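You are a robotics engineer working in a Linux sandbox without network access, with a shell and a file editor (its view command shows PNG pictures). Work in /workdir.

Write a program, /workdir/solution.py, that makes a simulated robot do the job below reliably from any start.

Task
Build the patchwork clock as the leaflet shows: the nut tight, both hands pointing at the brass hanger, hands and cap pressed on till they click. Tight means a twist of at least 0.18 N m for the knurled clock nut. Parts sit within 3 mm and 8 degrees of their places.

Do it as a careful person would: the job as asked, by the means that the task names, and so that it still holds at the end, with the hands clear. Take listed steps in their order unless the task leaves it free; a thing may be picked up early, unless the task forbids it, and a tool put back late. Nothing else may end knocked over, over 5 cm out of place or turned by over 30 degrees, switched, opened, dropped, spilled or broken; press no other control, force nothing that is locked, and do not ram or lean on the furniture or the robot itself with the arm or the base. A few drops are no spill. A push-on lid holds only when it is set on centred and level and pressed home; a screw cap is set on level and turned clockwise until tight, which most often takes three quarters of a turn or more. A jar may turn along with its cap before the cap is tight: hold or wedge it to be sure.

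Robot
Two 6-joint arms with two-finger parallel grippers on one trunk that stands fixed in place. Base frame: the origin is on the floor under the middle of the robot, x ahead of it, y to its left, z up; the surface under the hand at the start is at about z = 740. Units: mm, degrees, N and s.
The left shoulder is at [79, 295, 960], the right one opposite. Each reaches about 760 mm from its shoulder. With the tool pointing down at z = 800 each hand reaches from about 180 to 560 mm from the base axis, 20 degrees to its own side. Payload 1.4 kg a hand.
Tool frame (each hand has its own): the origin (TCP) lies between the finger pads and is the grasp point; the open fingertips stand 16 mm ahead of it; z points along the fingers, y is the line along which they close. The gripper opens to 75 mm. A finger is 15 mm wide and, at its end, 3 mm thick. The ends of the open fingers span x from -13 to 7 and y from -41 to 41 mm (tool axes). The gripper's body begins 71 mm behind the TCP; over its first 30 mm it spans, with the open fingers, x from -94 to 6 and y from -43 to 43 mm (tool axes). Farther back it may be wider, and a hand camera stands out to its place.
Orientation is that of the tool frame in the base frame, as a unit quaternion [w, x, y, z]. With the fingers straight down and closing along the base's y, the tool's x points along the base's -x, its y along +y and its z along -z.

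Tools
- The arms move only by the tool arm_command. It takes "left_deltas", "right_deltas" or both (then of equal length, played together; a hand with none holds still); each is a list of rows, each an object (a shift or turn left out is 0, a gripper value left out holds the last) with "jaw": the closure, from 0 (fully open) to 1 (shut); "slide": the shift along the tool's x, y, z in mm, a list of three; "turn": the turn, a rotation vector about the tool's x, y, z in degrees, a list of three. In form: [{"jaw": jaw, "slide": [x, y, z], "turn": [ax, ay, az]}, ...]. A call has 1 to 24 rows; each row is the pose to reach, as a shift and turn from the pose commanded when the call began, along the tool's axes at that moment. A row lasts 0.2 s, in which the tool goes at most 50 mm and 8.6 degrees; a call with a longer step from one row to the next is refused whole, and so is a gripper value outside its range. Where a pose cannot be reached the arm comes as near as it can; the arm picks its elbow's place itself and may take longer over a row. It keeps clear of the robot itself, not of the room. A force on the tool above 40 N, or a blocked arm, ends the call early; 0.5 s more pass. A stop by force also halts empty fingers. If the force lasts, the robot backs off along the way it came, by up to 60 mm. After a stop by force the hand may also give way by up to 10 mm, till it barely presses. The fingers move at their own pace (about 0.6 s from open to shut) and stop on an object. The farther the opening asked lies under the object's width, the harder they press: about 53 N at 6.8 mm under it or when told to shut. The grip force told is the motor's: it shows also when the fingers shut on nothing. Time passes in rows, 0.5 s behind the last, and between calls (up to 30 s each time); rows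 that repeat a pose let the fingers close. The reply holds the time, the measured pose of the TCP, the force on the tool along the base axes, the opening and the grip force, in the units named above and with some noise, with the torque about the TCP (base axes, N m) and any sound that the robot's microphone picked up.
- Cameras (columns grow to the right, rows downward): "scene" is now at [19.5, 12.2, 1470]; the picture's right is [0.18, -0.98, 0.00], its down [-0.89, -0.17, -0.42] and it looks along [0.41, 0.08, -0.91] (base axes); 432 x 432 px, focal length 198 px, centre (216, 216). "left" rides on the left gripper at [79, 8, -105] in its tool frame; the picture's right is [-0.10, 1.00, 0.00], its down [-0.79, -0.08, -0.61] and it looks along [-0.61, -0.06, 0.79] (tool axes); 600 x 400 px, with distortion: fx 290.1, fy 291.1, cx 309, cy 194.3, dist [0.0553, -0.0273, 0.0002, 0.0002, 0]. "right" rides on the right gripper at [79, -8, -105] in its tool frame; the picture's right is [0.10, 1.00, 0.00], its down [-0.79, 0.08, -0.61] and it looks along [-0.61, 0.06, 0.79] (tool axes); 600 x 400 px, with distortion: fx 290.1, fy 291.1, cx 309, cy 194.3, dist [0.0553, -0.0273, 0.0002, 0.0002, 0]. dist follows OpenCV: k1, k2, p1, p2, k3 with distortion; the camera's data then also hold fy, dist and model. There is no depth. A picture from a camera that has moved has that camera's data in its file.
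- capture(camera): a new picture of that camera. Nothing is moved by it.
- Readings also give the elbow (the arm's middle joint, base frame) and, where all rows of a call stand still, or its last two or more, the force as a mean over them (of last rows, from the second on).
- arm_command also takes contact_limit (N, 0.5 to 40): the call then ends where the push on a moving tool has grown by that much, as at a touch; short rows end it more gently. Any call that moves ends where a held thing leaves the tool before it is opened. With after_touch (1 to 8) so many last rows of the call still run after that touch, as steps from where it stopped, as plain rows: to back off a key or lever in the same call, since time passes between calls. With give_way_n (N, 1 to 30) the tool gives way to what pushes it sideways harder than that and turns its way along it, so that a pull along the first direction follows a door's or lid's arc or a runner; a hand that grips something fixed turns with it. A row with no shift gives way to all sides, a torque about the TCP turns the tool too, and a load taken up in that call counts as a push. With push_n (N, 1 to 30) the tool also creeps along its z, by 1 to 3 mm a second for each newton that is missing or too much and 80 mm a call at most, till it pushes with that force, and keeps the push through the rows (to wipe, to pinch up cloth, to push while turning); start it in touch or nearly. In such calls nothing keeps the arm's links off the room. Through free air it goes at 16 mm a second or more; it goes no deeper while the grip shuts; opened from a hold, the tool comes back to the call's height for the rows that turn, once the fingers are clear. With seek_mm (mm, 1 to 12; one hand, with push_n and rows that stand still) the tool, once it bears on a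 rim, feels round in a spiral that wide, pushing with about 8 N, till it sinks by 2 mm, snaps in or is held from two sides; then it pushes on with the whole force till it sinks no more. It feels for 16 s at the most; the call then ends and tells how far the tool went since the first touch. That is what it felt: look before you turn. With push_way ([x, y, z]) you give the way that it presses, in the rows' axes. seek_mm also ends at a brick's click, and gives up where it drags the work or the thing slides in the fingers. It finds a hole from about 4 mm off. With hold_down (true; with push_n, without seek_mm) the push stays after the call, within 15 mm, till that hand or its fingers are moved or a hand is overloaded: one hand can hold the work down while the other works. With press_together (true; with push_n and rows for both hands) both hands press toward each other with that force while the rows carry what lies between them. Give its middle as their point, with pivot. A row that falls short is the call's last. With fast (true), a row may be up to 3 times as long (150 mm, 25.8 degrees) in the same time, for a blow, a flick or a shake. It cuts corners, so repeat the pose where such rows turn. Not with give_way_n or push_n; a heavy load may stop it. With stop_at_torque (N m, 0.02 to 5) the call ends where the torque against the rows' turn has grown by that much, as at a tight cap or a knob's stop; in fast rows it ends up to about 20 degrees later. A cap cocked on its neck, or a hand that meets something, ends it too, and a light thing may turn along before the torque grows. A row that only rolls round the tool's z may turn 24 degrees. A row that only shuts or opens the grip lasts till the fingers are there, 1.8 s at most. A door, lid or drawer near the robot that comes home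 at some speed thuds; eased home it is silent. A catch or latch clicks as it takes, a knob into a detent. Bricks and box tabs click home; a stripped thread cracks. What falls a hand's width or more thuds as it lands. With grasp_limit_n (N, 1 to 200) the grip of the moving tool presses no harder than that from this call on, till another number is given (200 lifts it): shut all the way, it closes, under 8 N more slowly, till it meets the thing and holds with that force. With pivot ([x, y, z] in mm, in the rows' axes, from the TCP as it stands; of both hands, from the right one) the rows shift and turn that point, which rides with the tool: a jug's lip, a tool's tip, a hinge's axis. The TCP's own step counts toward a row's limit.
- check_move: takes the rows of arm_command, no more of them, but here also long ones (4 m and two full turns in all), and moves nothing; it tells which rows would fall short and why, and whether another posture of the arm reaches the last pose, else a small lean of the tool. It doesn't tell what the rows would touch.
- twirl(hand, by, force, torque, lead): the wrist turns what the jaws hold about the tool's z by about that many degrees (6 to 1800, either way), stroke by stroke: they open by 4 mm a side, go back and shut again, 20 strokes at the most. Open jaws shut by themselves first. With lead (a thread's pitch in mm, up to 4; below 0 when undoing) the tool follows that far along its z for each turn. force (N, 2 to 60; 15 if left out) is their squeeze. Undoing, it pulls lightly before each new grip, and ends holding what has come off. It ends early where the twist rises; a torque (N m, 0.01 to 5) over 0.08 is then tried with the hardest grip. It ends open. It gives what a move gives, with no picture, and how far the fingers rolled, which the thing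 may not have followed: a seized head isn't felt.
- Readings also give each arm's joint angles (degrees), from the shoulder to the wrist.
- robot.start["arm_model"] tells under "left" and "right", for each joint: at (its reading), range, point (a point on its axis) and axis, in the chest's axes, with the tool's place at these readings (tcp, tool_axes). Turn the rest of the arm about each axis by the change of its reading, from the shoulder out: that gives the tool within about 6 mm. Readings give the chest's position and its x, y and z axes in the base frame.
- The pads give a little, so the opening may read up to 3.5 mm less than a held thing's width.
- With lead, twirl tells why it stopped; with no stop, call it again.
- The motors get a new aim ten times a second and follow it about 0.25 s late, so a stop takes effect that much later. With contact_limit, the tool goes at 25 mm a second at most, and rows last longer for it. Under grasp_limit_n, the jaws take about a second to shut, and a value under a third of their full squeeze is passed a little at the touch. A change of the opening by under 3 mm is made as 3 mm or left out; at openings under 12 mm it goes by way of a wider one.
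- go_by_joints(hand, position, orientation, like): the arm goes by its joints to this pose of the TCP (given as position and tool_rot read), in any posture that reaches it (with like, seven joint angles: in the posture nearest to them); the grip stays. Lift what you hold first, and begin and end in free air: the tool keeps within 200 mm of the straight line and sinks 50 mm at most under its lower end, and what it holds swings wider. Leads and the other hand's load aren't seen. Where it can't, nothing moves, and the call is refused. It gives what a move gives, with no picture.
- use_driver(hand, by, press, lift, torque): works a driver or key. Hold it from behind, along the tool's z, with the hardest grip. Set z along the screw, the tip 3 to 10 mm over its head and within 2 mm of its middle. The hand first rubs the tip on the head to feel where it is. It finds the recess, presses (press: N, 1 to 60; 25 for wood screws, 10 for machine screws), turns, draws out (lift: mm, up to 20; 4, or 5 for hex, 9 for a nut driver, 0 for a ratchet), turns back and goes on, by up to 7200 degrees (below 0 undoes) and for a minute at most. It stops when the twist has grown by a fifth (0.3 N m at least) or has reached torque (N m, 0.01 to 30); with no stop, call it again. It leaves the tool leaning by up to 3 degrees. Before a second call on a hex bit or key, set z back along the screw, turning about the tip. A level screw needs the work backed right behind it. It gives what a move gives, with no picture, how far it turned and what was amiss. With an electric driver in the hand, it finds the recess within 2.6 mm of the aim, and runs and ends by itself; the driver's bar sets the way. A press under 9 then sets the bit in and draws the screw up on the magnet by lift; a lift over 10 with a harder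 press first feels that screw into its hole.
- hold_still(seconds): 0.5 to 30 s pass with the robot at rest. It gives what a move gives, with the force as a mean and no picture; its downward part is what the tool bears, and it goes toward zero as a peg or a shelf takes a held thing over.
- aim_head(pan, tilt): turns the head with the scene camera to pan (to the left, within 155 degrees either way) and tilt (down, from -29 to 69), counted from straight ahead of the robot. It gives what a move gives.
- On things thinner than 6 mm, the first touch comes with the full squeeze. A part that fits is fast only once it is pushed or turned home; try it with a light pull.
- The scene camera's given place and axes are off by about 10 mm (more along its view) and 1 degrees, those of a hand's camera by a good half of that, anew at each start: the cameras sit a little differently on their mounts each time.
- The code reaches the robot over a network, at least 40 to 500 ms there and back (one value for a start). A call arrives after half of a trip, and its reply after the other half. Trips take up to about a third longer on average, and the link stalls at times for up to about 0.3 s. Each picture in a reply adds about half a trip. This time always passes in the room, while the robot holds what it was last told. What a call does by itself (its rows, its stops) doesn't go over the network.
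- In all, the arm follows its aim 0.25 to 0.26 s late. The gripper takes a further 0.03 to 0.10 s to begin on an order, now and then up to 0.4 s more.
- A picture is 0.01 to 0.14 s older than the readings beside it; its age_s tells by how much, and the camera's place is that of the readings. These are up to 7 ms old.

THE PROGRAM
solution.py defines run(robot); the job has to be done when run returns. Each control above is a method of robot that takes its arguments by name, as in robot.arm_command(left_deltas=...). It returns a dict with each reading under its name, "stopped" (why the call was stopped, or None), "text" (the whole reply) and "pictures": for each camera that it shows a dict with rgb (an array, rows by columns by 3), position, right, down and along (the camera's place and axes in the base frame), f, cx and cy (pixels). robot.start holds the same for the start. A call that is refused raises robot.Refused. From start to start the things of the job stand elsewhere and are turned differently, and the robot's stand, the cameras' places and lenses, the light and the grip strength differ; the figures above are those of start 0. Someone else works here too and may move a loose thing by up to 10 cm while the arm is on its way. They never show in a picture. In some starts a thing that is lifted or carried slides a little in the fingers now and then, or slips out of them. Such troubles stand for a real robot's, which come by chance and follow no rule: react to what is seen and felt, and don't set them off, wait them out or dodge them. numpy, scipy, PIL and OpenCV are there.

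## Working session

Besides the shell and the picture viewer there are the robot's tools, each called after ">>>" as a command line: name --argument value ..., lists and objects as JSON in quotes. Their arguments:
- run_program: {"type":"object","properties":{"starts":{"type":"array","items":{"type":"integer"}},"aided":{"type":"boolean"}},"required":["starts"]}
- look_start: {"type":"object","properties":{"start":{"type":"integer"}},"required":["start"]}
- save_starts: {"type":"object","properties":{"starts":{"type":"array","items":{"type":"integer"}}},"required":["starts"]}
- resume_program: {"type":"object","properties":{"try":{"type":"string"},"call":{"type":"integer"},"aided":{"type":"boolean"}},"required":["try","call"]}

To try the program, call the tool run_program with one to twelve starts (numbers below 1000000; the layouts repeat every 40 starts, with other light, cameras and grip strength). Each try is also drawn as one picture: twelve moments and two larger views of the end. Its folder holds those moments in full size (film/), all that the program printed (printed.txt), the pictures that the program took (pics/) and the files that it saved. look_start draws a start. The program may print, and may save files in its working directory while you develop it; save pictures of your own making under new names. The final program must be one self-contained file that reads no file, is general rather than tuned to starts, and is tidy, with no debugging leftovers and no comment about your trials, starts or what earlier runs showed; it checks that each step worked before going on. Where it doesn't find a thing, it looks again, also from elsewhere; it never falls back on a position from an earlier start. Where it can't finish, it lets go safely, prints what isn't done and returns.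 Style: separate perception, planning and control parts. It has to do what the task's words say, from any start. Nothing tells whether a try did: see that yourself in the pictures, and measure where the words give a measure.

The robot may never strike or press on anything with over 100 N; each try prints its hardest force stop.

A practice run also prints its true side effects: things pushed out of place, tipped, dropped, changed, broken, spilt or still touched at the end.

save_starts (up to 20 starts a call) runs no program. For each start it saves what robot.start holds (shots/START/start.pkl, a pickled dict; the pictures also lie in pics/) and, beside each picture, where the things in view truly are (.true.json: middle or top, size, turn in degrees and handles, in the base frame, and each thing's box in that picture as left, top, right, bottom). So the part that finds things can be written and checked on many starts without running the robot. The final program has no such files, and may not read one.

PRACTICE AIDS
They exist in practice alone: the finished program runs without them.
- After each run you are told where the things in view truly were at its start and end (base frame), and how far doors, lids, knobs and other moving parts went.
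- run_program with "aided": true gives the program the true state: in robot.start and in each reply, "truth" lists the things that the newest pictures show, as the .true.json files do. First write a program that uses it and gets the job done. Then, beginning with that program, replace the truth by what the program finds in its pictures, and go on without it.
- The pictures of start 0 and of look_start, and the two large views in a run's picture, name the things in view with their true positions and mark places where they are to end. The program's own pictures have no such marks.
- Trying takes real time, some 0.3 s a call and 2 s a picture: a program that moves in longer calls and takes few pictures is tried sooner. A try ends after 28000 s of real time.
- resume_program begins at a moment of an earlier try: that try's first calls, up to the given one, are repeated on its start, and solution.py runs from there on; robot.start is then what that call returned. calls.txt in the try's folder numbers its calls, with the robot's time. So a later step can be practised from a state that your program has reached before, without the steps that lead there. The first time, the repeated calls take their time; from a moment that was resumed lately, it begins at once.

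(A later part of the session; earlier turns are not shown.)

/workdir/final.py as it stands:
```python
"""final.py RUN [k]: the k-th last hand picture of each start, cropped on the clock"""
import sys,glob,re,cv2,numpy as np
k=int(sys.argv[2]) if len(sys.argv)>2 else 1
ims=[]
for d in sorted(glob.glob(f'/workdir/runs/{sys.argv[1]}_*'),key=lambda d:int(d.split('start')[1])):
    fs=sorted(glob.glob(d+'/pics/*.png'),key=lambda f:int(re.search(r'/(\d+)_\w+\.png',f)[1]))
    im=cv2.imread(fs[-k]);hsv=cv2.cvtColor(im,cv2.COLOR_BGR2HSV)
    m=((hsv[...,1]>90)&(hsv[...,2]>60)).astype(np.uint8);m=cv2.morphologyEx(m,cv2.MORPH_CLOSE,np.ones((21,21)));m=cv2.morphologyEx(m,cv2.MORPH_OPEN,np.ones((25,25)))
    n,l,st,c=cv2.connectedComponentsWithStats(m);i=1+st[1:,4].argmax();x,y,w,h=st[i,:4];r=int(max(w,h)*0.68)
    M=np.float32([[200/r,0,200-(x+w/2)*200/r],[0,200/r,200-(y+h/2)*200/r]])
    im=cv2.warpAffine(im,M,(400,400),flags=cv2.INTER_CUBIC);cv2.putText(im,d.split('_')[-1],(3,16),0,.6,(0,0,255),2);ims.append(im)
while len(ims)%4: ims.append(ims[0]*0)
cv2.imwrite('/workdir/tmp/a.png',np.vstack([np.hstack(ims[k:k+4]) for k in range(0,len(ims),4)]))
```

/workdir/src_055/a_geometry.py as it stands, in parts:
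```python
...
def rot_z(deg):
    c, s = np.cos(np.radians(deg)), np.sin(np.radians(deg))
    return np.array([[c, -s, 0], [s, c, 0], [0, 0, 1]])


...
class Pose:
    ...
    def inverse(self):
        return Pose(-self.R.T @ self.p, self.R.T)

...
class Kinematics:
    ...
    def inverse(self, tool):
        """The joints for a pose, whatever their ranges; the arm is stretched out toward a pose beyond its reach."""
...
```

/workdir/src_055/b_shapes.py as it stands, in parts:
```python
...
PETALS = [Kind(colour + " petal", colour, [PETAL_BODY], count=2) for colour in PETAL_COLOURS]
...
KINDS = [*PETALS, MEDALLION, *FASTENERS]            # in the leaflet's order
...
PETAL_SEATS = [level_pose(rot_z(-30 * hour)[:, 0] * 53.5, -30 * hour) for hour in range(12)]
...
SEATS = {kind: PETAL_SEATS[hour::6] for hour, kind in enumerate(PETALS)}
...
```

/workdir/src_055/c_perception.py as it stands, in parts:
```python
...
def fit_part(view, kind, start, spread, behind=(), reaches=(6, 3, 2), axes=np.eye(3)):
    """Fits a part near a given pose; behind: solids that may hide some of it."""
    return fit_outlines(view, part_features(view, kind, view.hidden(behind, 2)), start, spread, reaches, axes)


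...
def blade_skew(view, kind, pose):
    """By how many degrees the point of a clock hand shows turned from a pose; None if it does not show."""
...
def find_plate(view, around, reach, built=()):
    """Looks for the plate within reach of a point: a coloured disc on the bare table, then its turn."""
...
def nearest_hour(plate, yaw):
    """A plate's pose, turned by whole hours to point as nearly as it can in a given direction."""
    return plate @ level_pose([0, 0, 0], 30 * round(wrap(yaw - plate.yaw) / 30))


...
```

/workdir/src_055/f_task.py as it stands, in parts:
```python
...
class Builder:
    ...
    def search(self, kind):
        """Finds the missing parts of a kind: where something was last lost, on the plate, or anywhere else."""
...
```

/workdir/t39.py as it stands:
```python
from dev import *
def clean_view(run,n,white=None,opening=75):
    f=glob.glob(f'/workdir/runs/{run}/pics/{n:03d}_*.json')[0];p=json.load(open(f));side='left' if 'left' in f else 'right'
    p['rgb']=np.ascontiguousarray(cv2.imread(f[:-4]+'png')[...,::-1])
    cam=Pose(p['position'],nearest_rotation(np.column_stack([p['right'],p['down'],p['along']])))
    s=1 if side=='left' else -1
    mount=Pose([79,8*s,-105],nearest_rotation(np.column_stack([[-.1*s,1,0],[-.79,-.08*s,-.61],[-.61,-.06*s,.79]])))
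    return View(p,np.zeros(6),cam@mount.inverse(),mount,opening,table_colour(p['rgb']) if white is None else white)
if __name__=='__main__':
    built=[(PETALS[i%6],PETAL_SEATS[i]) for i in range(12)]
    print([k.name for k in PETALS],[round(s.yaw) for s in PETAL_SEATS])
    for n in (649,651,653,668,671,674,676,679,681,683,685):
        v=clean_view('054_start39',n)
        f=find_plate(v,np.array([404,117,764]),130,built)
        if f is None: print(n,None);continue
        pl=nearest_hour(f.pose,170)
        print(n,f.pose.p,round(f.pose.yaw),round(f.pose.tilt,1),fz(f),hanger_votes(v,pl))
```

>>> run_program --starts '[39,120,123,124,126,127,128,131,134,142,143,119]' --aided false

```text
start 39: the program ran to its end; ended at 2756 s after 1287 calls; force stops 0; side effects: none; picture: runs/055_start39/film.png
truly, at the start (base frame, mm): clock back plate middle [548.0, 20.0, 777.0], turned -178.0 degrees; red fabric petal middle [233.0, -298.0, 746.0], turned 6.0 degrees; yellow fabric petal middle [339.0, -13.0, 746.0], turned 136.0 degrees; green fabric petal middle [250.0, -99.0, 746.0], turned 79.0 degrees; blue fabric petal middle [264.0, 252.0, 746.0], turned 118.0 degrees; purple fabric petal middle [409.0, 206.0, 746.0], turned -151.0 degrees; pink fabric petal middle [399.0, -253.0, 746.0], turned -101.0 degrees; red fabric petal middle [294.0, 397.0, 746.0], turned 87.0 degrees; yellow fabric petal middle [343.0, -401.0, 746.0], turned -85.0 degrees; green fabric petal middle [522.0, 436.0, 746.0], turned 173.0 degrees; blue fabric petal middle [393.0, -119.0, 746.0], turned 100.0 degrees; purple fabric petal middle [476.0, -301.0, 746.0], turned -15.0 degrees; pink fabric petal middle [568.0, 200.0, 746.0], turned -25.0 degrees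; centre medallion middle [360.0, 309.0, 744.0], turned -2.0 degrees; knurled clock nut middle [298.0, 57.0, 744.0], turned 41.0 degrees; short hour hand middle [315.0, -296.0, 743.0], turned 172.0 degrees
truly, at the end (base frame, mm): clock back plate middle [400.0, 102.0, 777.0], turned 169.0 degrees; red fabric petal middle [392.0, 64.0, 770.0], turned 168.0 degrees; yellow fabric petal middle [368.0, 77.0, 770.0], turned 138.0 degrees; green fabric petal middle [352.0, 100.0, 770.0], turned 108.0 degrees; blue fabric petal middle [455.0, 107.0, 770.0], turned -101.0 degrees; purple fabric petal middle [443.0, 81.0, 770.0], turned -132.0 degrees; pink fabric petal middle [420.0, 66.0, 770.0], turned -161.0 degrees; red fabric petal middle [413.0, 169.0, 770.0], turned -11.0 degrees; yellow fabric petal middle [438.0, 157.0, 770.0], turned -42.0 degrees; green fabric petal middle [453.0, 134.0, 770.0], turned -71.0 degrees; blue fabric petal middle [351.0, 127.0, 770.0], turned 78.0 degrees; purple fabric petal middle [363.0, 152.0, 770.0], turned 48.0 degrees; pink fabric petal middle [385.0, 167.0, 770.0], turned 18.0 degrees; centre medallion middle [402.0, 117.0, 780.0], turned -30.0 degrees; knurled clock nut middle [403.0, 117.0, 788.0], turned -60.0 degrees; short hour hand middle [399.0, 97.0, 797.0], turned 169.0 degrees
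the pink petal does not go onto its rib; trying again
the pink petal does not go onto its rib; trying again
the clock is built

start 120: the program ran to its end; ended at 2012 s after 984 calls; force stops 0; side effects: none; picture: runs/055_start120/film.png
truly, at the start (base frame, mm): clock back plate middle [495.0, 125.0, 777.0], turned -90.0 degrees; red fabric petal middle [473.0, -235.0, 746.0], turned 21.0 degrees; yellow fabric petal middle [568.0, 270.0, 746.0], turned -33.0 degrees; green fabric petal middle [341.0, -296.0, 746.0], turned -148.0 degrees; blue fabric petal middle [540.0, 477.0, 746.0], turned -69.0 degrees; purple fabric petal middle [323.0, 296.0, 746.0], turned 106.0 degrees; pink fabric petal middle [436.0, -70.0, 746.0], turned 123.0 degrees; red fabric petal middle [322.0, 221.0, 746.0], turned -127.0 degrees; yellow fabric petal middle [652.0, -73.0, 746.0], turned 39.0 degrees; green fabric petal middle [412.0, 595.0, 746.0], turned -116.0 degrees; blue fabric petal middle [540.0, -56.0, 746.0], turned 114.0 degrees; purple fabric petal middle [323.0, 113.0, 746.0], turned 41.0 degrees; pink fabric petal middle [376.0, 450.0, 746.0], turned 78.0 degrees; centre medallion middle [412.0, 298.0, 744.0], turned 159.0 degrees; knurled clock nut middle [438.0, 379.0, 744.0], turned -96.0 degrees; short hour hand middle [352.0, -95.0, 743.0], turned 95.0 degrees
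truly, at the end (base frame, mm): clock back plate middle [435.0, 157.0, 777.0], turned -86.0 degrees; red fabric petal middle [473.0, 159.0, 770.0], turned -86.0 degrees; yellow fabric petal middle [372.0, 180.0, 770.0], turned 63.0 degrees; green fabric petal middle [390.0, 201.0, 770.0], turned 34.0 degrees; blue fabric petal middle [416.0, 209.0, 770.0], turned 4.0 degrees; purple fabric petal middle [396.0, 108.0, 770.0], turned 154.0 degrees; pink fabric petal middle [375.0, 127.0, 770.0], turned 124.0 degrees; red fabric petal middle [366.0, 153.0, 770.0], turned 95.0 degrees; yellow fabric petal middle [467.0, 133.0, 770.0], turned -117.0 degrees; green fabric petal middle [449.0, 112.0, 770.0], turned -147.0 degrees; blue fabric petal middle [423.0, 103.0, 770.0], turned -177.0 degrees; purple fabric petal middle [444.0, 204.0, 770.0], turned -27.0 degrees; pink fabric petal middle [464.0, 186.0, 770.0], turned -57.0 degrees; centre medallion middle [420.0, 157.0, 780.0], turned 133.0 degrees; knurled clock nut middle [420.0, 156.0, 788.0], turned 167.0 degrees; short hour hand middle [440.0, 157.0, 797.0], turned -87.0 degrees
the purple petal has moved; trying again
the purple petal is no longer there; trying again
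the clock is built

start 123: the program ran to its end; ended at 3096 s after 1324 calls; force stops 0; side effects: none; picture: runs/055_start123/film.png
truly, at the start (base frame, mm): clock back plate middle [505.0, 139.0, 777.0], turned -180.0 degrees; red fabric petal middle [260.0, -307.0, 746.0], turned 59.0 degrees; yellow fabric petal middle [466.0, 365.0, 746.0], turned -44.0 degrees; green fabric petal middle [573.0, -105.0, 746.0], turned 151.0 degrees; blue fabric petal middle [387.0, 511.0, 746.0], turned 49.0 degrees; purple fabric petal middle [336.0, 182.0, 746.0], turned -10.0 degrees; pink fabric petal middle [681.0, -188.0, 746.0], turned 46.0 degrees; yellow fabric petal middle [306.0, -27.0, 746.0], turned -32.0 degrees; green fabric petal middle [588.0, 336.0, 746.0], turned -70.0 degrees; blue fabric petal middle [520.0, -282.0, 746.0], turned 1.0 degrees; purple fabric petal middle [323.0, 89.0, 746.0], turned 38.0 degrees; pink fabric petal middle [273.0, 345.0, 746.0], turned -32.0 degrees; centre medallion middle [362.0, 398.0, 744.0], turned 3.0 degrees; knurled clock nut middle [494.0, 558.0, 744.0], turned -77.0 degrees; short hour hand middle [396.0, -116.0, 743.0], turned 55.0 degrees; long minute hand middle [404.0, -365.0, 743.0], turned -176.0 degrees
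truly, at the end (base frame, mm): clock back plate middle [440.0, 156.0, 777.0], turned -164.0 degrees; red fabric petal middle [421.0, 222.0, 770.0], turned 15.0 degrees; yellow fabric petal middle [449.0, 222.0, 770.0], turned -13.0 degrees; green fabric petal middle [399.0, 132.0, 770.0], turned 134.0 degrees; blue fabric petal middle [488.0, 185.0, 770.0], turned -74.0 degrees; purple fabric petal middle [488.0, 157.0, 770.0], turned -104.0 degrees; pink fabric petal middle [397.0, 207.0, 770.0], turned 45.0 degrees; red fabric petal middle [450.0, 119.0, 770.0], turned -165.0 degrees; yellow fabric petal middle [423.0, 119.0, 770.0], turned 165.0 degrees; green fabric petal middle [473.0, 209.0, 770.0], turned -44.0 degrees; blue fabric petal middle [385.0, 156.0, 770.0], turned 105.0 degrees; purple fabric petal middle [384.0, 183.0, 770.0], turned 75.0 degrees; pink fabric petal middle [474.0, 133.0, 770.0], turned -134.0 degrees; centre medallion middle [435.0, 170.0, 780.0], turned -18.0 degrees; knurled clock nut middle [436.0, 170.0, 788.0], turned 142.0 degrees; short hour hand middle [441.0, 151.0, 797.0], turned -165.0 degrees
the red petal has moved; trying again
the pink petal does not go onto its rib; trying again
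the clock is built

start 124: the program ran to its end; ended at 2390 s after 970 calls; force stops 0; side effects: none; picture: runs/055_start124/film.png
truly, at the start (base frame, mm): clock back plate middle [396.0, 107.0, 777.0], turned -90.0 degrees; red fabric petal middle [371.0, -37.0, 746.0], turned -151.0 degrees; yellow fabric petal middle [364.0, 436.0, 746.0], turned 110.0 degrees; green fabric petal middle [420.0, -150.0, 746.0], turned 80.0 degrees; blue fabric petal middle [506.0, 465.0, 746.0], turned -28.0 degrees; purple fabric petal middle [525.0, 333.0, 746.0], turned -178.0 degrees; pink fabric petal middle [513.0, -44.0, 746.0], turned -47.0 degrees; red fabric petal middle [214.0, 115.0, 746.0], turned -22.0 degrees; yellow fabric petal middle [551.0, 52.0, 746.0], turned 13.0 degrees; green fabric petal middle [294.0, 353.0, 746.0], turned 99.0 degrees; blue fabric petal middle [561.0, -276.0, 746.0], turned -52.0 degrees; purple fabric petal middle [228.0, -96.0, 746.0], turned -137.0 degrees; pink fabric petal middle [562.0, 160.0, 746.0], turned 2.0 degrees; centre medallion middle [359.0, 536.0, 744.0], turned 122.0 degrees; knurled clock nut middle [364.0, 327.0, 744.0], turned 52.0 degrees; short hour hand middle [353.0, -329.0, 743.0], turned 157.0 degrees
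truly, at the end (base frame, mm): clock back plate middle [390.0, 113.0, 777.0], turned -88.0 degrees; red fabric petal middle [321.0, 111.0, 770.0], turned 94.0 degrees; yellow fabric petal middle [422.0, 88.0, 770.0], turned -118.0 degrees; green fabric petal middle [346.0, 158.0, 770.0], turned 32.0 degrees; blue fabric petal middle [373.0, 166.0, 770.0], turned 2.0 degrees; purple fabric petal middle [350.0, 66.0, 770.0], turned 152.0 degrees; pink fabric petal middle [330.0, 84.0, 770.0], turned 122.0 degrees; red fabric petal middle [428.0, 115.0, 770.0], turned -89.0 degrees; yellow fabric petal middle [328.0, 137.0, 770.0], turned 63.0 degrees; green fabric petal middle [403.0, 68.0, 770.0], turned -148.0 degrees; blue fabric petal middle [377.0, 60.0, 770.0], turned -178.0 degrees; purple fabric petal middle [400.0, 160.0, 770.0], turned -28.0 degrees; pink fabric petal middle [420.0, 141.0, 770.0], turned -58.0 degrees; centre medallion middle [375.0, 113.0, 780.0], turned 95.0 degrees; knurled clock nut middle [375.0, 113.0, 788.0], turned -22.0 degrees; short hour hand middle [395.0, 114.0, 797.0], turned -87.0 degrees
the clock is built

start 126: the program ran to its end; ended at 2452 s after 1079 calls; force stops 0; side effects: none; picture: runs/055_start126/film.png
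truly, at the start (base frame, mm): clock back plate middle [495.0, 75.0, 777.0], turned -90.0 degrees; red fabric petal middle [616.0, -193.0, 746.0], turned 92.0 degrees; yellow fabric petal middle [444.0, 287.0, 746.0], turned -1.0 degrees; green fabric petal middle [314.0, 49.0, 746.0], turned -43.0 degrees; blue fabric petal middle [625.0, 315.0, 746.0], turned 48.0 degrees; purple fabric petal middle [330.0, 449.0, 746.0], turned -160.0 degrees; pink fabric petal middle [510.0, -100.0, 746.0], turned -36.0 degrees; red fabric petal middle [580.0, 410.0, 746.0], turned 172.0 degrees; yellow fabric petal middle [643.0, -293.0, 746.0], turned 82.0 degrees; green fabric petal middle [377.0, 276.0, 746.0], turned 102.0 degrees; blue fabric petal middle [426.0, -132.0, 746.0], turned -72.0 degrees; purple fabric petal middle [330.0, -116.0, 746.0], turned -15.0 degrees; pink fabric petal middle [600.0, -87.0, 746.0], turned 173.0 degrees; centre medallion middle [314.0, 356.0, 744.0], turned -17.0 degrees; knurled clock nut middle [418.0, 466.0, 744.0], turned -149.0 degrees; short hour hand middle [328.0, -328.0, 743.0], turned 74.0 degrees
truly, at the end (base frame, mm): clock back plate middle [420.0, 117.0, 777.0], turned -91.0 degrees; red fabric petal middle [459.0, 116.0, 770.0], turned -91.0 degrees; yellow fabric petal middle [360.0, 144.0, 770.0], turned 59.0 degrees; green fabric petal middle [379.0, 163.0, 770.0], turned 29.0 degrees; blue fabric petal middle [406.0, 170.0, 770.0], turned 0.0 degrees; purple fabric petal middle [378.0, 71.0, 770.0], turned 148.0 degrees; pink fabric petal middle [358.0, 91.0, 770.0], turned 118.0 degrees; red fabric petal middle [352.0, 118.0, 770.0], turned 89.0 degrees; yellow fabric petal middle [451.0, 89.0, 770.0],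 turned -121.0 degrees; green fabric petal middle [431.0, 70.0, 770.0], turned -151.0 degrees; blue fabric petal middle [404.0, 63.0, 770.0], turned 179.0 degrees; purple fabric petal middle [433.0, 163.0, 770.0], turned -31.0 degrees; pink fabric petal middle [452.0, 143.0, 770.0], turned -61.0 degrees; centre medallion middle [405.0, 117.0, 780.0], turned -60.0 degrees; knurled clock nut middle [405.0, 117.0, 788.0], turned 131.0 degrees; short hour hand middle [425.0, 117.0, 797.0], turned -90.0 degrees
the clock is built

start 127: the program ran to its end; ended at 2261 s after 1143 calls; force stops 0; side effects: none; picture: runs/055_start127/film.png
truly, at the start (base frame, mm): clock back plate middle [395.0, 75.0, 777.0], turned -90.0 degrees; red fabric petal middle [364.0, 242.0, 746.0], turned 121.0 degrees; yellow fabric petal middle [265.0, 241.0, 746.0], turned 11.0 degrees; green fabric petal middle [308.0, -185.0, 746.0], turned -2.0 degrees; purple fabric petal middle [196.0, 109.0, 746.0], turned 51.0 degrees; pink fabric petal middle [557.0, -175.0, 746.0], turned 39.0 degrees; red fabric petal middle [211.0, 321.0, 746.0], turned -95.0 degrees; yellow fabric petal middle [456.0, -433.0, 746.0], turned -57.0 degrees; green fabric petal middle [435.0, 480.0, 746.0], turned 29.0 degrees; blue fabric petal middle [291.0, -73.0, 746.0], turned -45.0 degrees; purple fabric petal middle [575.0, -289.0, 746.0], turned 53.0 degrees; pink fabric petal middle [255.0, 430.0, 746.0], turned -141.0 degrees; centre medallion middle [413.0, 385.0, 744.0], turned -135.0 degrees; knurled clock nut middle [319.0, 345.0, 744.0], turned -4.0 degrees; short hour hand middle [230.0, -236.0, 743.0], turned -57.0 degrees; long minute hand middle [311.0, -327.0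, 743.0], turned 115.0 degrees
truly, at the end (base frame, mm): clock back plate middle [394.0, 77.0, 777.0], turned -89.0 degrees; red fabric petal middle [325.0, 76.0, 770.0], turned 92.0 degrees; yellow fabric petal middle [425.0, 51.0, 770.0], turned -119.0 degrees; green fabric petal middle [406.0, 31.0, 770.0], turned -149.0 degrees; blue fabric petal middle [380.0, 23.0, 770.0], turned -179.0 degrees; purple fabric petal middle [353.0, 30.0, 770.0], turned 151.0 degrees; pink fabric petal middle [333.0, 49.0, 770.0], turned 122.0 degrees; red fabric petal middle [432.0, 78.0, 770.0], turned -90.0 degrees; yellow fabric petal middle [332.0, 103.0, 770.0], turned 61.0 degrees; green fabric petal middle [351.0, 123.0, 770.0], turned 31.0 degrees; blue fabric petal middle [378.0, 131.0, 770.0], turned 1.0 degrees; purple fabric petal middle [405.0, 123.0, 770.0], turned -30.0 degrees; pink fabric petal middle [425.0, 104.0, 770.0], turned -60.0 degrees; centre medallion middle [380.0, 77.0, 780.0], turned -179.0 degrees; knurled clock nut middle [379.0, 77.0, 788.0], turned -74.0 degrees; short hour hand middle [399.0, 78.0, 797.0], turned -87.0 degrees
the nut has moved; trying again
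the clock is built

start 128: the program ran to its end; ended at 2460 s after 1100 calls; force stops 0; side effects: none; picture: runs/055_start128/film.png
truly, at the start (base frame, mm): clock back plate middle [504.0, 95.0, 777.0], turned 5.0 degrees; red fabric petal middle [269.0, -3.0, 746.0], turned -69.0 degrees; yellow fabric petal middle [357.0, 328.0, 746.0], turned 91.0 degrees; green fabric petal middle [336.0, -128.0, 746.0], turned 82.0 degrees; blue fabric petal middle [470.0, 356.0, 746.0], turned 36.0 degrees; purple fabric petal middle [274.0, 259.0, 746.0], turned 45.0 degrees; pink fabric petal middle [564.0, -240.0, 746.0], turned -18.0 degrees; red fabric petal middle [589.0, 395.0, 746.0], turned -34.0 degrees; yellow fabric petal middle [489.0, -111.0, 746.0], turned 141.0 degrees; green fabric petal middle [531.0, 271.0, 746.0], turned -159.0 degrees; blue fabric petal middle [259.0, -99.0, 746.0], turned -159.0 degrees; purple fabric petal middle [345.0, 13.0, 746.0], turned 10.0 degrees; pink fabric petal middle [292.0, 465.0, 746.0], turned 2.0 degrees; centre medallion middle [303.0, 156.0, 744.0], turned 61.0 degrees; knurled clock nut middle [541.0, 479.0, 744.0], turned -166.0 degrees; short hour hand middle [385.0, -260.0, 743.0], turned -131.0 degrees
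truly, at the end (base frame, mm): clock back plate middle [437.0, 195.0, 777.0], turned 0.0 degrees; red fabric petal middle [438.0, 127.0, 770.0], turned 179.0 degrees; yellow fabric petal middle [464.0, 227.0, 770.0], turned -30.0 degrees; green fabric petal middle [484.0, 208.0, 770.0], turned -60.0 degrees; blue fabric petal middle [491.0, 181.0, 770.0], turned -90.0 degrees; purple fabric petal middle [484.0, 154.0, 770.0], turned -120.0 degrees; pink fabric petal middle [411.0, 227.0, 770.0], turned 31.0 degrees; red fabric petal middle [437.0, 234.0, 770.0], turned 0.0 degrees; yellow fabric petal middle [411.0, 135.0, 770.0], turned 151.0 degrees; green fabric petal middle [392.0, 154.0, 770.0], turned 120.0 degrees; blue fabric petal middle [384.0, 181.0, 770.0], turned 91.0 degrees; purple fabric petal middle [391.0, 207.0, 770.0], turned 60.0 degrees; pink fabric petal middle [464.0, 134.0, 770.0], turned -150.0 degrees; centre medallion middle [438.0, 180.0, 780.0], turned 62.0 degrees; knurled clock nut middle [437.0, 180.0, 788.0], turned 132.0 degrees; short hour hand middle [437.0, 201.0, 797.0], turned 0.0 degrees
the clock is built

start 131: the program ran to its end; ended at 2299 s after 1022 calls; force stops 0; side effects: none; picture: runs/055_start131/film.png
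truly, at the start (base frame, mm): clock back plate middle [395.0, 75.0, 777.0], turned -90.0 degrees; red fabric petal middle [466.0, -96.0, 746.0], turned -93.0 degrees; yellow fabric petal middle [409.0, 259.0, 746.0], turned -41.0 degrees; green fabric petal middle [256.0, -383.0, 746.0], turned 151.0 degrees; blue fabric petal middle [237.0, 198.0, 746.0], turned 87.0 degrees; purple fabric petal middle [384.0, 342.0, 746.0], turned -170.0 degrees; pink fabric petal middle [562.0, 213.0, 746.0], turned -19.0 degrees; red fabric petal middle [209.0, 406.0, 746.0], turned 178.0 degrees; yellow fabric petal middle [468.0, -179.0, 746.0], turned -83.0 degrees; green fabric petal middle [460.0, 510.0, 746.0], turned 154.0 degrees; blue fabric petal middle [237.0, 70.0, 746.0], turned 31.0 degrees; purple fabric petal middle [286.0, -73.0, 746.0], turned 129.0 degrees; pink fabric petal middle [465.0, 428.0, 746.0], turned 173.0 degrees; centre medallion middle [286.0, 465.0, 744.0], turned 69.0 degrees; knurled clock nut middle [550.0, 422.0, 744.0], turned -139.0 degrees; short hour hand middle [242.0, -213.0, 743.0], turned 30.0 degrees
truly, at the end (base frame, mm): clock back plate middle [392.0, 79.0, 777.0], turned -89.0 degrees; red fabric petal middle [431.0, 79.0, 770.0], turned -88.0 degrees; yellow fabric petal middle [424.0, 52.0, 770.0], turned -118.0 degrees; green fabric petal middle [349.0, 124.0, 770.0], turned 30.0 degrees; blue fabric petal middle [378.0, 25.0, 770.0], turned -179.0 degrees; purple fabric petal middle [352.0, 31.0, 770.0], turned 149.0 degrees; pink fabric petal middle [423.0, 106.0, 770.0], turned -59.0 degrees; red fabric petal middle [324.0, 77.0, 770.0], turned 91.0 degrees; yellow fabric petal middle [331.0, 104.0, 770.0],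 turned 60.0 degrees; green fabric petal middle [405.0, 32.0, 770.0], turned -149.0 degrees; blue fabric petal middle [376.0, 132.0, 770.0], turned 1.0 degrees; purple fabric petal middle [403.0, 125.0, 770.0], turned -29.0 degrees; pink fabric petal middle [331.0, 51.0, 770.0], turned 121.0 degrees; centre medallion middle [377.0, 78.0, 780.0], turned 11.0 degrees; knurled clock nut middle [377.0, 78.0, 788.0], turned 146.0 degrees; short hour hand middle [398.0, 79.0, 797.0], turned -88.0 degrees
the clock is built

start 134: the program ran to its end; ended at 2423 s after 1159 calls; force stops 0; side effects: none; picture: runs/055_start134/film.png
truly, at the start (base frame, mm): clock back plate middle [433.0, 141.0, 777.0], turned 178.0 degrees; red fabric petal middle [623.0, -16.0, 746.0], turned -117.0 degrees; yellow fabric petal middle [441.0, 464.0, 746.0], turned 87.0 degrees; green fabric petal middle [437.0, -383.0, 746.0], turned 52.0 degrees; blue fabric petal middle [568.0, 175.0, 746.0], turned -6.0 degrees; pink fabric petal middle [522.0, -37.0, 746.0], turned -172.0 degrees; red fabric petal middle [342.0, 381.0, 746.0], turned -19.0 degrees; yellow fabric petal middle [640.0, 116.0, 746.0], turned 18.0 degrees; green fabric petal middle [487.0, 335.0, 746.0], turned -42.0 degrees; blue fabric petal middle [592.0, -97.0, 746.0], turned -99.0 degrees; purple fabric petal middle [522.0, -334.0, 746.0], turned 25.0 degrees; pink fabric petal middle [587.0, 349.0, 746.0], turned -172.0 degrees; centre medallion middle [402.0, 557.0, 744.0], turned 123.0 degrees; knurled clock nut middle [299.0, 233.0, 744.0], turned -10.0 degrees; short hour hand middle [353.0, -172.0, 743.0], turned 176.0 degrees; long minute hand middle [437.0, -238.0, 743.0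], turned -12.0 degrees
truly, at the end (base frame, mm): clock back plate middle [429.0, 144.0, 777.0], turned 179.0 degrees; red fabric petal middle [428.0, 106.0, 770.0], turned 179.0 degrees; yellow fabric petal middle [457.0, 205.0, 770.0], turned -31.0 degrees; green fabric petal middle [382.0, 133.0, 770.0], turned 118.0 degrees; blue fabric petal middle [482.0, 159.0, 770.0], turned -91.0 degrees; purple fabric petal middle [475.0, 132.0, 770.0], turned -123.0 degrees; pink fabric petal middle [455.0, 113.0, 770.0], turned -151.0 degrees; red fabric petal middle [430.0, 212.0, 770.0], turned 1.0 degrees; yellow fabric petal middle [402.0, 114.0, 770.0], turned 149.0 degrees; green fabric petal middle [475.0, 185.0, 770.0], turned -61.0 degrees; blue fabric petal middle [375.0, 160.0, 770.0], turned 89.0 degrees; purple fabric petal middle [383.0, 187.0, 770.0], turned 59.0 degrees; pink fabric petal middle [403.0, 206.0, 770.0], turned 30.0 degrees; centre medallion middle [429.0, 160.0, 780.0], turned 23.0 degrees; knurled clock nut middle [429.0, 159.0, 788.0], turned -54.0 degrees; short hour hand middle [429.0, 139.0, 797.0], turned 180.0 degrees
the medallion is no longer there; trying again
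the clock is built

start 142: the program ran to its end; ended at 2426 s after 1119 calls; force stops 0; side effects: none; picture: runs/055_start142/film.png
truly, at the start (base frame, mm): clock back plate middle [466.0, 95.0, 777.0], turned -89.0 degrees; red fabric petal middle [468.0, -98.0, 746.0], turned 34.0 degrees; yellow fabric petal middle [436.0, 314.0, 746.0], turned 146.0 degrees; green fabric petal middle [351.0, -382.0, 746.0], turned -100.0 degrees; blue fabric petal middle [312.0, 153.0, 746.0], turned -18.0 degrees; purple fabric petal middle [375.0, -74.0, 746.0], turned -9.0 degrees; pink fabric petal middle [688.0, -183.0, 746.0], turned 105.0 degrees; red fabric petal middle [522.0, 268.0, 746.0], turned -144.0 degrees; yellow fabric petal middle [267.0, 64.0, 746.0], turned -164.0 degrees; green fabric petal middle [453.0, 415.0, 746.0], turned -15.0 degrees; blue fabric petal middle [260.0, -285.0, 746.0], turned -4.0 degrees; purple fabric petal middle [270.0, -186.0, 746.0], turned 24.0 degrees; pink fabric petal middle [341.0, 286.0, 746.0], turned 100.0 degrees; centre medallion middle [275.0, 398.0, 744.0], turned 5.0 degrees; knurled clock nut middle [351.0, 350.0, 744.0], turned -111.0 degrees; short hour hand middle [473.0, -183.0, 743.0], turned 150.0 degrees
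truly, at the end (base frame, mm): clock back plate middle [416.0, 118.0, 777.0], turned -84.0 degrees; red fabric petal middle [348.0, 111.0, 770.0], turned 96.0 degrees; yellow fabric petal middle [450.0, 95.0, 770.0], turned -114.0 degrees; green fabric petal middle [369.0, 159.0, 770.0], turned 34.0 degrees; blue fabric petal middle [395.0, 169.0, 770.0], turned 6.0 degrees; purple fabric petal middle [422.0, 165.0, 770.0], turned -24.0 degrees; pink fabric petal middle [444.0, 148.0, 770.0], turned -54.0 degrees; red fabric petal middle [454.0, 122.0, 770.0], turned -83.0 degrees; yellow fabric petal middle [352.0, 138.0, 770.0], turned 65.0 degrees; green fabric petal middle [432.0, 73.0, 770.0], turned -144.0 degrees; blue fabric petal middle [406.0, 63.0, 770.0], turned -174.0 degrees; purple fabric petal middle [379.0, 67.0, 770.0], turned 156.0 degrees; pink fabric petal middle [357.0, 85.0, 770.0], turned 126.0 degrees; centre medallion middle [400.0, 116.0, 780.0], turned -108.0 degrees; knurled clock nut middle [401.0, 117.0, 788.0], turned 173.0 degrees; short hour hand middle [421.0, 119.0, 797.0], turned -82.0 degrees
the green petal is no longer there; trying again
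the clock is built

start 143: the program ran to its end; ended at 2159 s after 1056 calls; force stops 0; side effects: none; picture: runs/055_start143/film.png
truly, at the start (base frame, mm): clock back plate middle [439.0, 221.0, 777.0], turned -6.0 degrees; red fabric petal middle [421.0, 44.0, 746.0], turned -71.0 degrees; yellow fabric petal middle [494.0, 585.0, 746.0], turned 14.0 degrees; green fabric petal middle [467.0, -196.0, 746.0], turned -18.0 degrees; blue fabric petal middle [398.0, 634.0, 746.0], turned 81.0 degrees; purple fabric petal middle [230.0, 394.0, 746.0], turned -179.0 degrees; pink fabric petal middle [321.0, 5.0, 746.0], turned -156.0 degrees; yellow fabric petal middle [482.0, -65.0, 746.0], turned -154.0 degrees; green fabric petal middle [521.0, 491.0, 746.0], turned 81.0 degrees; blue fabric petal middle [510.0, 18.0, 746.0], turned -180.0 degrees; purple fabric petal middle [333.0, -280.0, 746.0], turned -162.0 degrees; pink fabric petal middle [433.0, 416.0, 746.0], turned 103.0 degrees; centre medallion middle [298.0, 416.0, 744.0], turned 87.0 degrees; knurled clock nut middle [355.0, 517.0, 744.0], turned -173.0 degrees; short hour hand middle [192.0, -110.0, 743.0], turned 170.0 degrees; long minute hand middle [372.0, -192.0, 743.0], turned -98.0 degrees
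truly, at the end (base frame, mm): clock back plate middle [431.0, 225.0, 777.0], turned -6.0 degrees; red fabric petal middle [436.0, 263.0, 770.0], turned -6.0 degrees; yellow fabric petal middle [461.0, 253.0, 770.0], turned -37.0 degrees; green fabric petal middle [381.0, 189.0, 770.0], turned 113.0 degrees; blue fabric petal middle [483.0, 204.0, 770.0], turned -97.0 degrees; purple fabric petal middle [387.0, 242.0, 770.0], turned 53.0 degrees; pink fabric petal middle [451.0, 161.0, 770.0], turned -157.0 degrees; red fabric petal middle [424.0, 157.0, 770.0], turned 172.0 degrees; yellow fabric petal middle [398.0, 167.0, 770.0], turned 143.0 degrees; green fabric petal middle [479.0, 231.0, 770.0], turned -67.0 degrees; blue fabric petal middle [377.0, 216.0, 770.0], turned 83.0 degrees; purple fabric petal middle [473.0, 178.0, 770.0], turned -127.0 degrees; pink fabric petal middle [408.0, 259.0, 770.0], turned 24.0 degrees; centre medallion middle [430.0, 210.0, 780.0], turned 36.0 degrees; knurled clock nut middle [430.0, 210.0, 788.0], turned 74.0 degrees; short hour hand middle [432.0, 230.0, 797.0], turned -6.0 degrees
the clock is built

start 119: the program ran to its end; ended at 2400 s after 1185 calls; force stops 0; side effects: none; picture: runs/055_start119/film.png
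truly, at the start (base frame, mm): clock back plate middle [548.0, 20.0, 777.0], turned -178.0 degrees; red fabric petal middle [233.0, -298.0, 746.0], turned 6.0 degrees; yellow fabric petal middle [339.0, -13.0, 746.0], turned 136.0 degrees; green fabric petal middle [250.0, -99.0, 746.0], turned 79.0 degrees; blue fabric petal middle [264.0, 252.0, 746.0], turned 118.0 degrees; purple fabric petal middle [409.0, 206.0, 746.0], turned -151.0 degrees; pink fabric petal middle [399.0, -253.0, 746.0], turned -101.0 degrees; red fabric petal middle [294.0, 397.0, 746.0], turned 87.0 degrees; yellow fabric petal middle [343.0, -401.0, 746.0], turned -85.0 degrees; green fabric petal middle [522.0, 436.0, 746.0], turned 173.0 degrees; blue fabric petal middle [393.0, -119.0, 746.0], turned 100.0 degrees; purple fabric petal middle [476.0, -301.0, 746.0], turned -15.0 degrees; pink fabric petal middle [568.0, 200.0, 746.0], turned -25.0 degrees; centre medallion middle [360.0, 309.0, 744.0], turned -2.0 degrees; knurled clock nut middle [298.0, 57.0, 744.0], turned 41.0 degrees; short hour hand middle [315.0, -296.0, 743.0], turned 172.0 degrees
truly, at the end (base frame, mm): clock back plate middle [398.0, 106.0, 777.0], turned 174.0 degrees; red fabric petal middle [393.0, 68.0, 770.0], turned 174.0 degrees; yellow fabric petal middle [368.0, 78.0, 770.0], turned 143.0 degrees; green fabric petal middle [351.0, 99.0, 770.0], turned 112.0 degrees; blue fabric petal middle [452.0, 115.0, 770.0], turned -96.0 degrees; purple fabric petal middle [356.0, 152.0, 770.0], turned 55.0 degrees; pink fabric petal middle [421.0, 72.0, 770.0], turned -156.0 degrees; red fabric petal middle [405.0, 174.0, 770.0], turned -5.0 degrees; yellow fabric petal middle [431.0, 164.0, 770.0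], turned -36.0 degrees; green fabric petal middle [448.0, 142.0, 770.0], turned -66.0 degrees; blue fabric petal middle [346.0, 126.0, 770.0], turned 84.0 degrees; purple fabric petal middle [442.0, 89.0, 770.0], turned -126.0 degrees; pink fabric petal middle [378.0, 169.0, 770.0], turned 25.0 degrees; centre medallion middle [399.0, 120.0, 780.0], turned -22.0 degrees; knurled clock nut middle [399.0, 121.0, 788.0], turned -61.0 degrees; short hour hand middle [397.0, 100.0, 797.0], turned 174.0 degrees
the purple petal is no longer there; trying again
the plate is not where it was; trying again
the purple petal does not seem to sit in its place; trying again
the clock is built
```

```bash
cd /workdir && python final.py 055 1 && cp tmp/a.png tmp/end055.png && python - <<'EOF'
import cv2,glob,numpy as np
for d in sorted(glob.glob('/workdir/runs/055_*'))[:1]:
    print(cv2.imread(d+'/film.png').shape)
EOF
ls runs/055_start119/film
```

```text
(1000, 1280, 3)
00_0s.png
01_58s.png
02_123s.png
03_243s.png
04_384s.png
05_590s.png
06_813s.png
07_1061s.png
08_1311s.png
09_1614s.png
10_1992s.png
11_2400s.png
```

View /workdir/tmp/a.png

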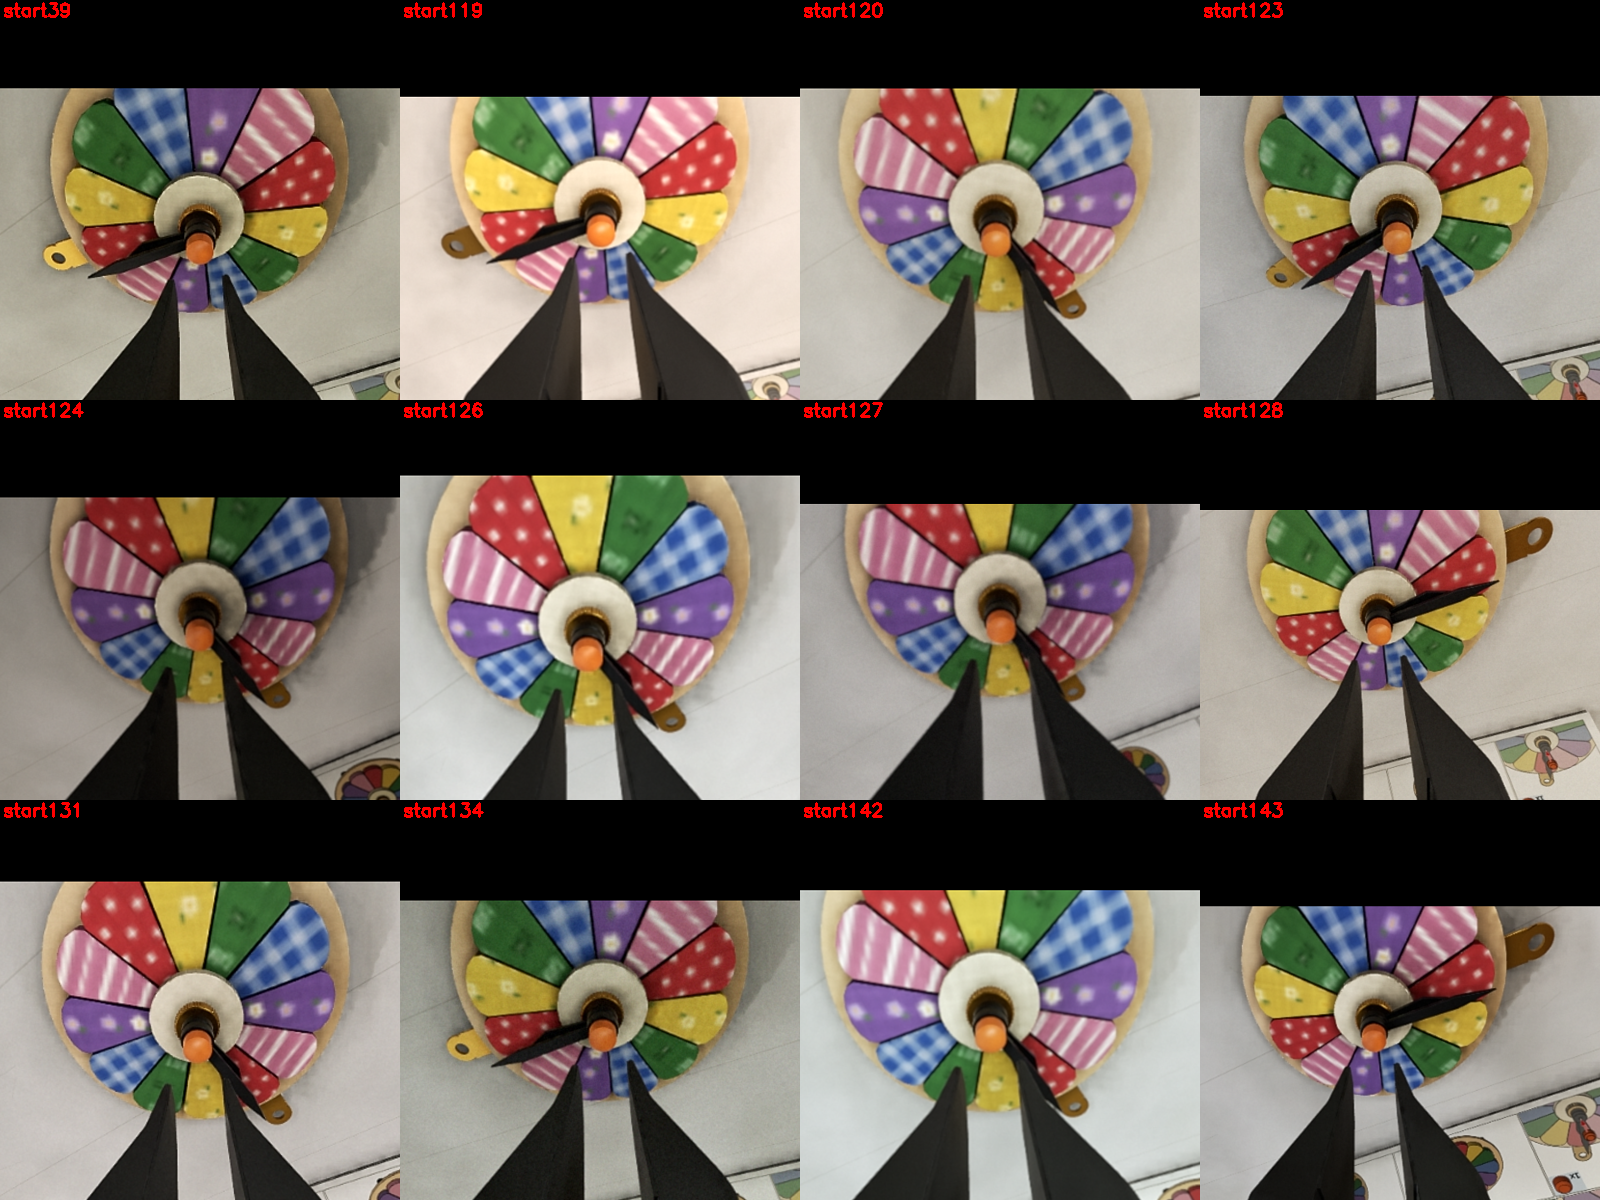

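View /workdir/runs/055_start119/film.png

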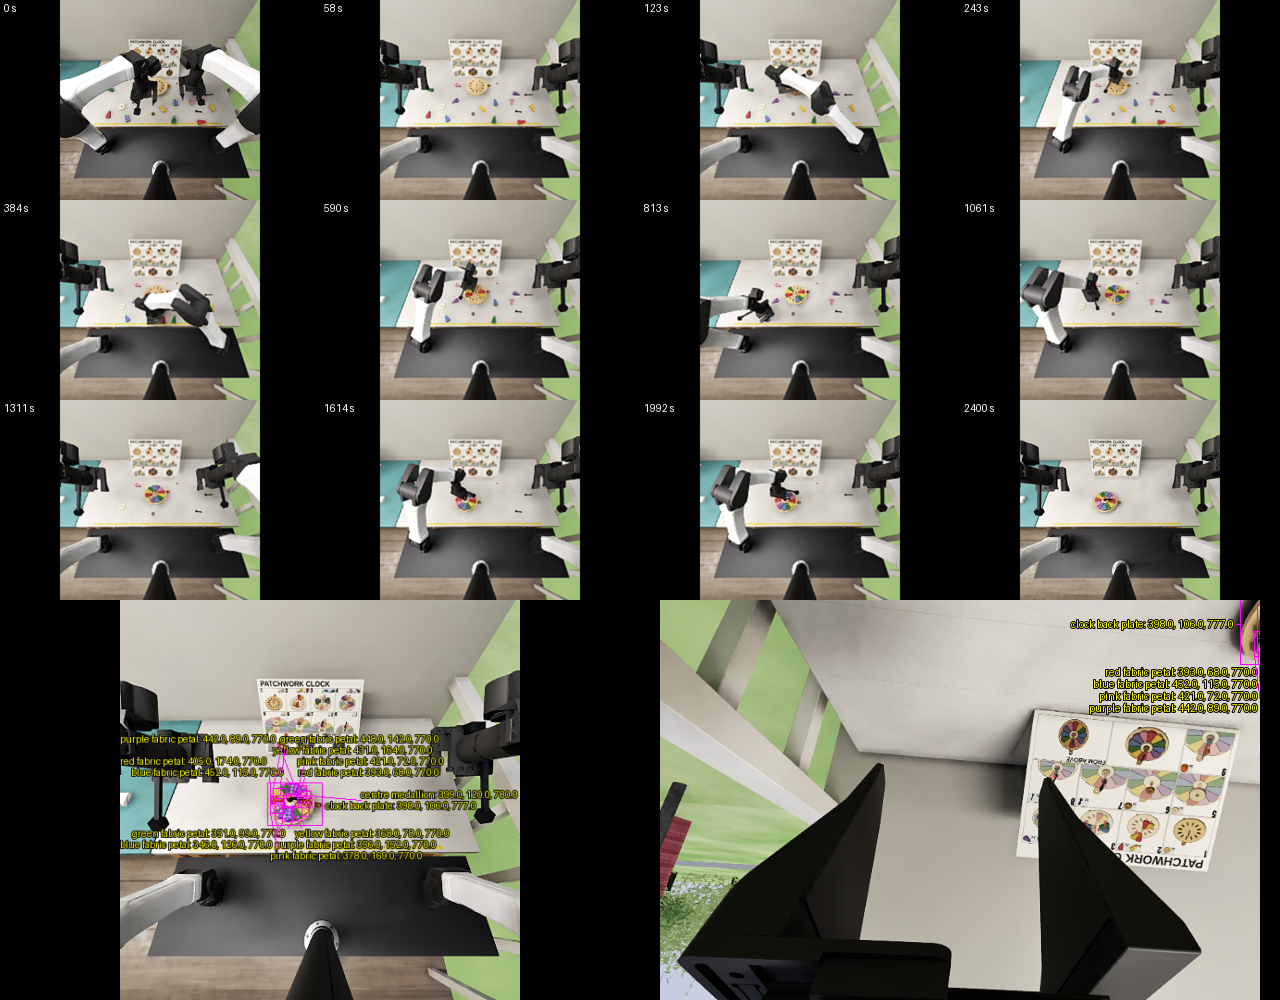

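```bash
cd /workdir && grep -n "^SEATS\|^KINDS\|^HOUR\|^MINUTE\|^CAP" -A1 src/b_shapes.py; sed -n 283,297p src/c_perception.py; grep -n "NUT_TWIST =\|HAND_SKEW =" src/f_task.py; cat > tend.py <<'EOF'
from t39 import *
import re
from multiprocessing import Pool
built=[(PETALS[i%6],PETAL_SEATS[i]) for i in range(12)]+[(k,SEATS[k][0]) for k in KINDS if not k.is_petal]
hands=[k for k in KINDS if k.is_hand];cap=KINDS[-1]
END={39:(400,102,169),120:(435,157,-86),123:(440,156,-164),124:(390,113,-88),126:(420,117,-91),127:(394,77,-89),128:(437,195,0),131:(392,79,-89),134:(429,144,179),142:(416,118,-84),143:(431,225,-6),119:(398,106,174)}
def one(s):
    run=f'055_start{s}';x,y,yaw=END[s];yaw+=90;P=np.r_[np.array([x,y])-15*rot_z(yaw)[:2,0],764]
    ns=sorted(int(re.search(r'pics/(\d+)_',f)[1]) for f in glob.glob(f'runs/{run}/pics/*.png'))
    out=[]
    for n in ns[::-1][:22]:
        v=clean_view(run,n,opening=32)
        f=find_plate(v,P,60,built)
        if not f or f.agreement<0.55: continue
        pl=nearest_hour(f.pose,yaw)
        sk=blade_skew(v,hands[1],pl@SEATS[hands[1]][0])
        if sk is not None: out.append((n,sk))
    v=clean_view(run,ns[-1],opening=32);f=find_plate(v,P,60,built);c=None
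    if f:
        pl=nearest_hour(f.pose,yaw);seat=pl@SEATS[cap][0]
        g=fit_part(v,cap,seat,[0.3,0.3,4,0.3,0.3,0.3]);c=((seat.inverse()@g.pose).p.round(1),round(g.agreement,2))
    return s,'minute skew',out[:8],'cap',c
if __name__=='__main__':
    for r in Pool(2).imap(one,END): print(*r,flush=True)
EOF
python tend.py
```

```text
58:HOUR_HAND = Kind("hour hand", "black", [HUB, prism(mirrored([(7, 3.05), (35, 6), (50, 0)]), 0.6, 2)], hole=3.55)
59:MINUTE_HAND = Kind("minute hand", "black", [HUB, prism(mirrored([(7, 3.0), (53.3, 4), (76, 0)]), 0.6, 2)], hole=2.55)
60:CAP = Kind("cap", "orange", [np.vstack([cylinder(7.3, 0, 8), cylinder(3.6, 9.2, 9.5, 12)])], hole=1.5)
61-FASTENERS = [NUT, HOUR_HAND, MINUTE_HAND, CAP]
62:KINDS = [*PETALS, MEDALLION, *FASTENERS]            # in the leaflet's order
63-
--
76:SEATS = {kind: PETAL_SEATS[hour::6] for hour, kind in enumerate(PETALS)}
77:SEATS.update({kind: [Pose([0, 0, height])] for kind, height in (
78-    (MEDALLION, 12.0), (NUT, 20.0), (HOUR_HAND, 30.0), (MINUTE_HAND, 38.0), (CAP, 46.0))})


def blade_skew(view, kind, pose):
    """By how many degrees the point of a clock hand shows turned from a pose; None if it does not show."""
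    (shoulder, half_width), tip = kind.solids[1][1, :2], kind.radius
    along = np.linspace(shoulder + 0.15 * (tip - shoulder), tip - 4, 10)
    edge = half_width * (tip - along) / (tip - shoulder)
    lines = np.vstack([np.c_[along, y, np.full(10, 2.0)] for y in (-edge - 2.5, -edge / 2, edge / 2, edge + 2.5)])
    yaws = np.arange(-30, 30.1, 0.5)
    uv = view.project(np.array([pose(lines @ rot_z(yaw).T) for yaw in yaws]))
    shows = (view.inside(uv) & ~view.covered(view.hidden(), uv)).reshape(-1, 4, 10).all(1)
    black = sample(view.likeness("black"), uv).reshape(-1, 4, 10)
    contrast = ((black[:, 1:3].mean(1) - black[:, ::3].mean(1)) * shows).mean(1)
    return float(yaws[contrast.argmax()]) if contrast.max() > 0.25 else None

62:    NUT_TWIST = 0.3                     # N m, well over what counts as tight
65:    HAND_SKEW = 8.0                     # degrees by which a hand may miss the hanger
39 minute skew [(1277, -2.0), (1275, 0.0)] cap None
120 minute skew [(973, 2.5), (968, 0.5)] cap None
123 minute skew [(1312, -0.5), (1309, -2.5), (1307, -1.0)] cap None
124 minute skew [(971, 2.0), (968, 3.0), (966, 2.0)] cap None
126 minute skew [] cap None
127 minute skew [(1130, 3.0), (1128, 3.0)] cap None
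128 minute skew [(1079, -0.5), (1077, 0.0), (1075, 2.5)] cap None
131 minute skew [(1086, -16.0), (1001, 2.5), (999, 1.5)] cap (array([-0.3,  0.3, -1.9]), 0.87)
134 minute skew [(1144, -2.0), (1141, 0.0)] cap None
142 minute skew [(1096, 3.0), (1094, 2.0), (1092, 0.5)] cap None
143 minute skew [(1047, -0.5), (1044, 2.0), (1042, 0.5)] cap None
119 minute skew [] cap None
```

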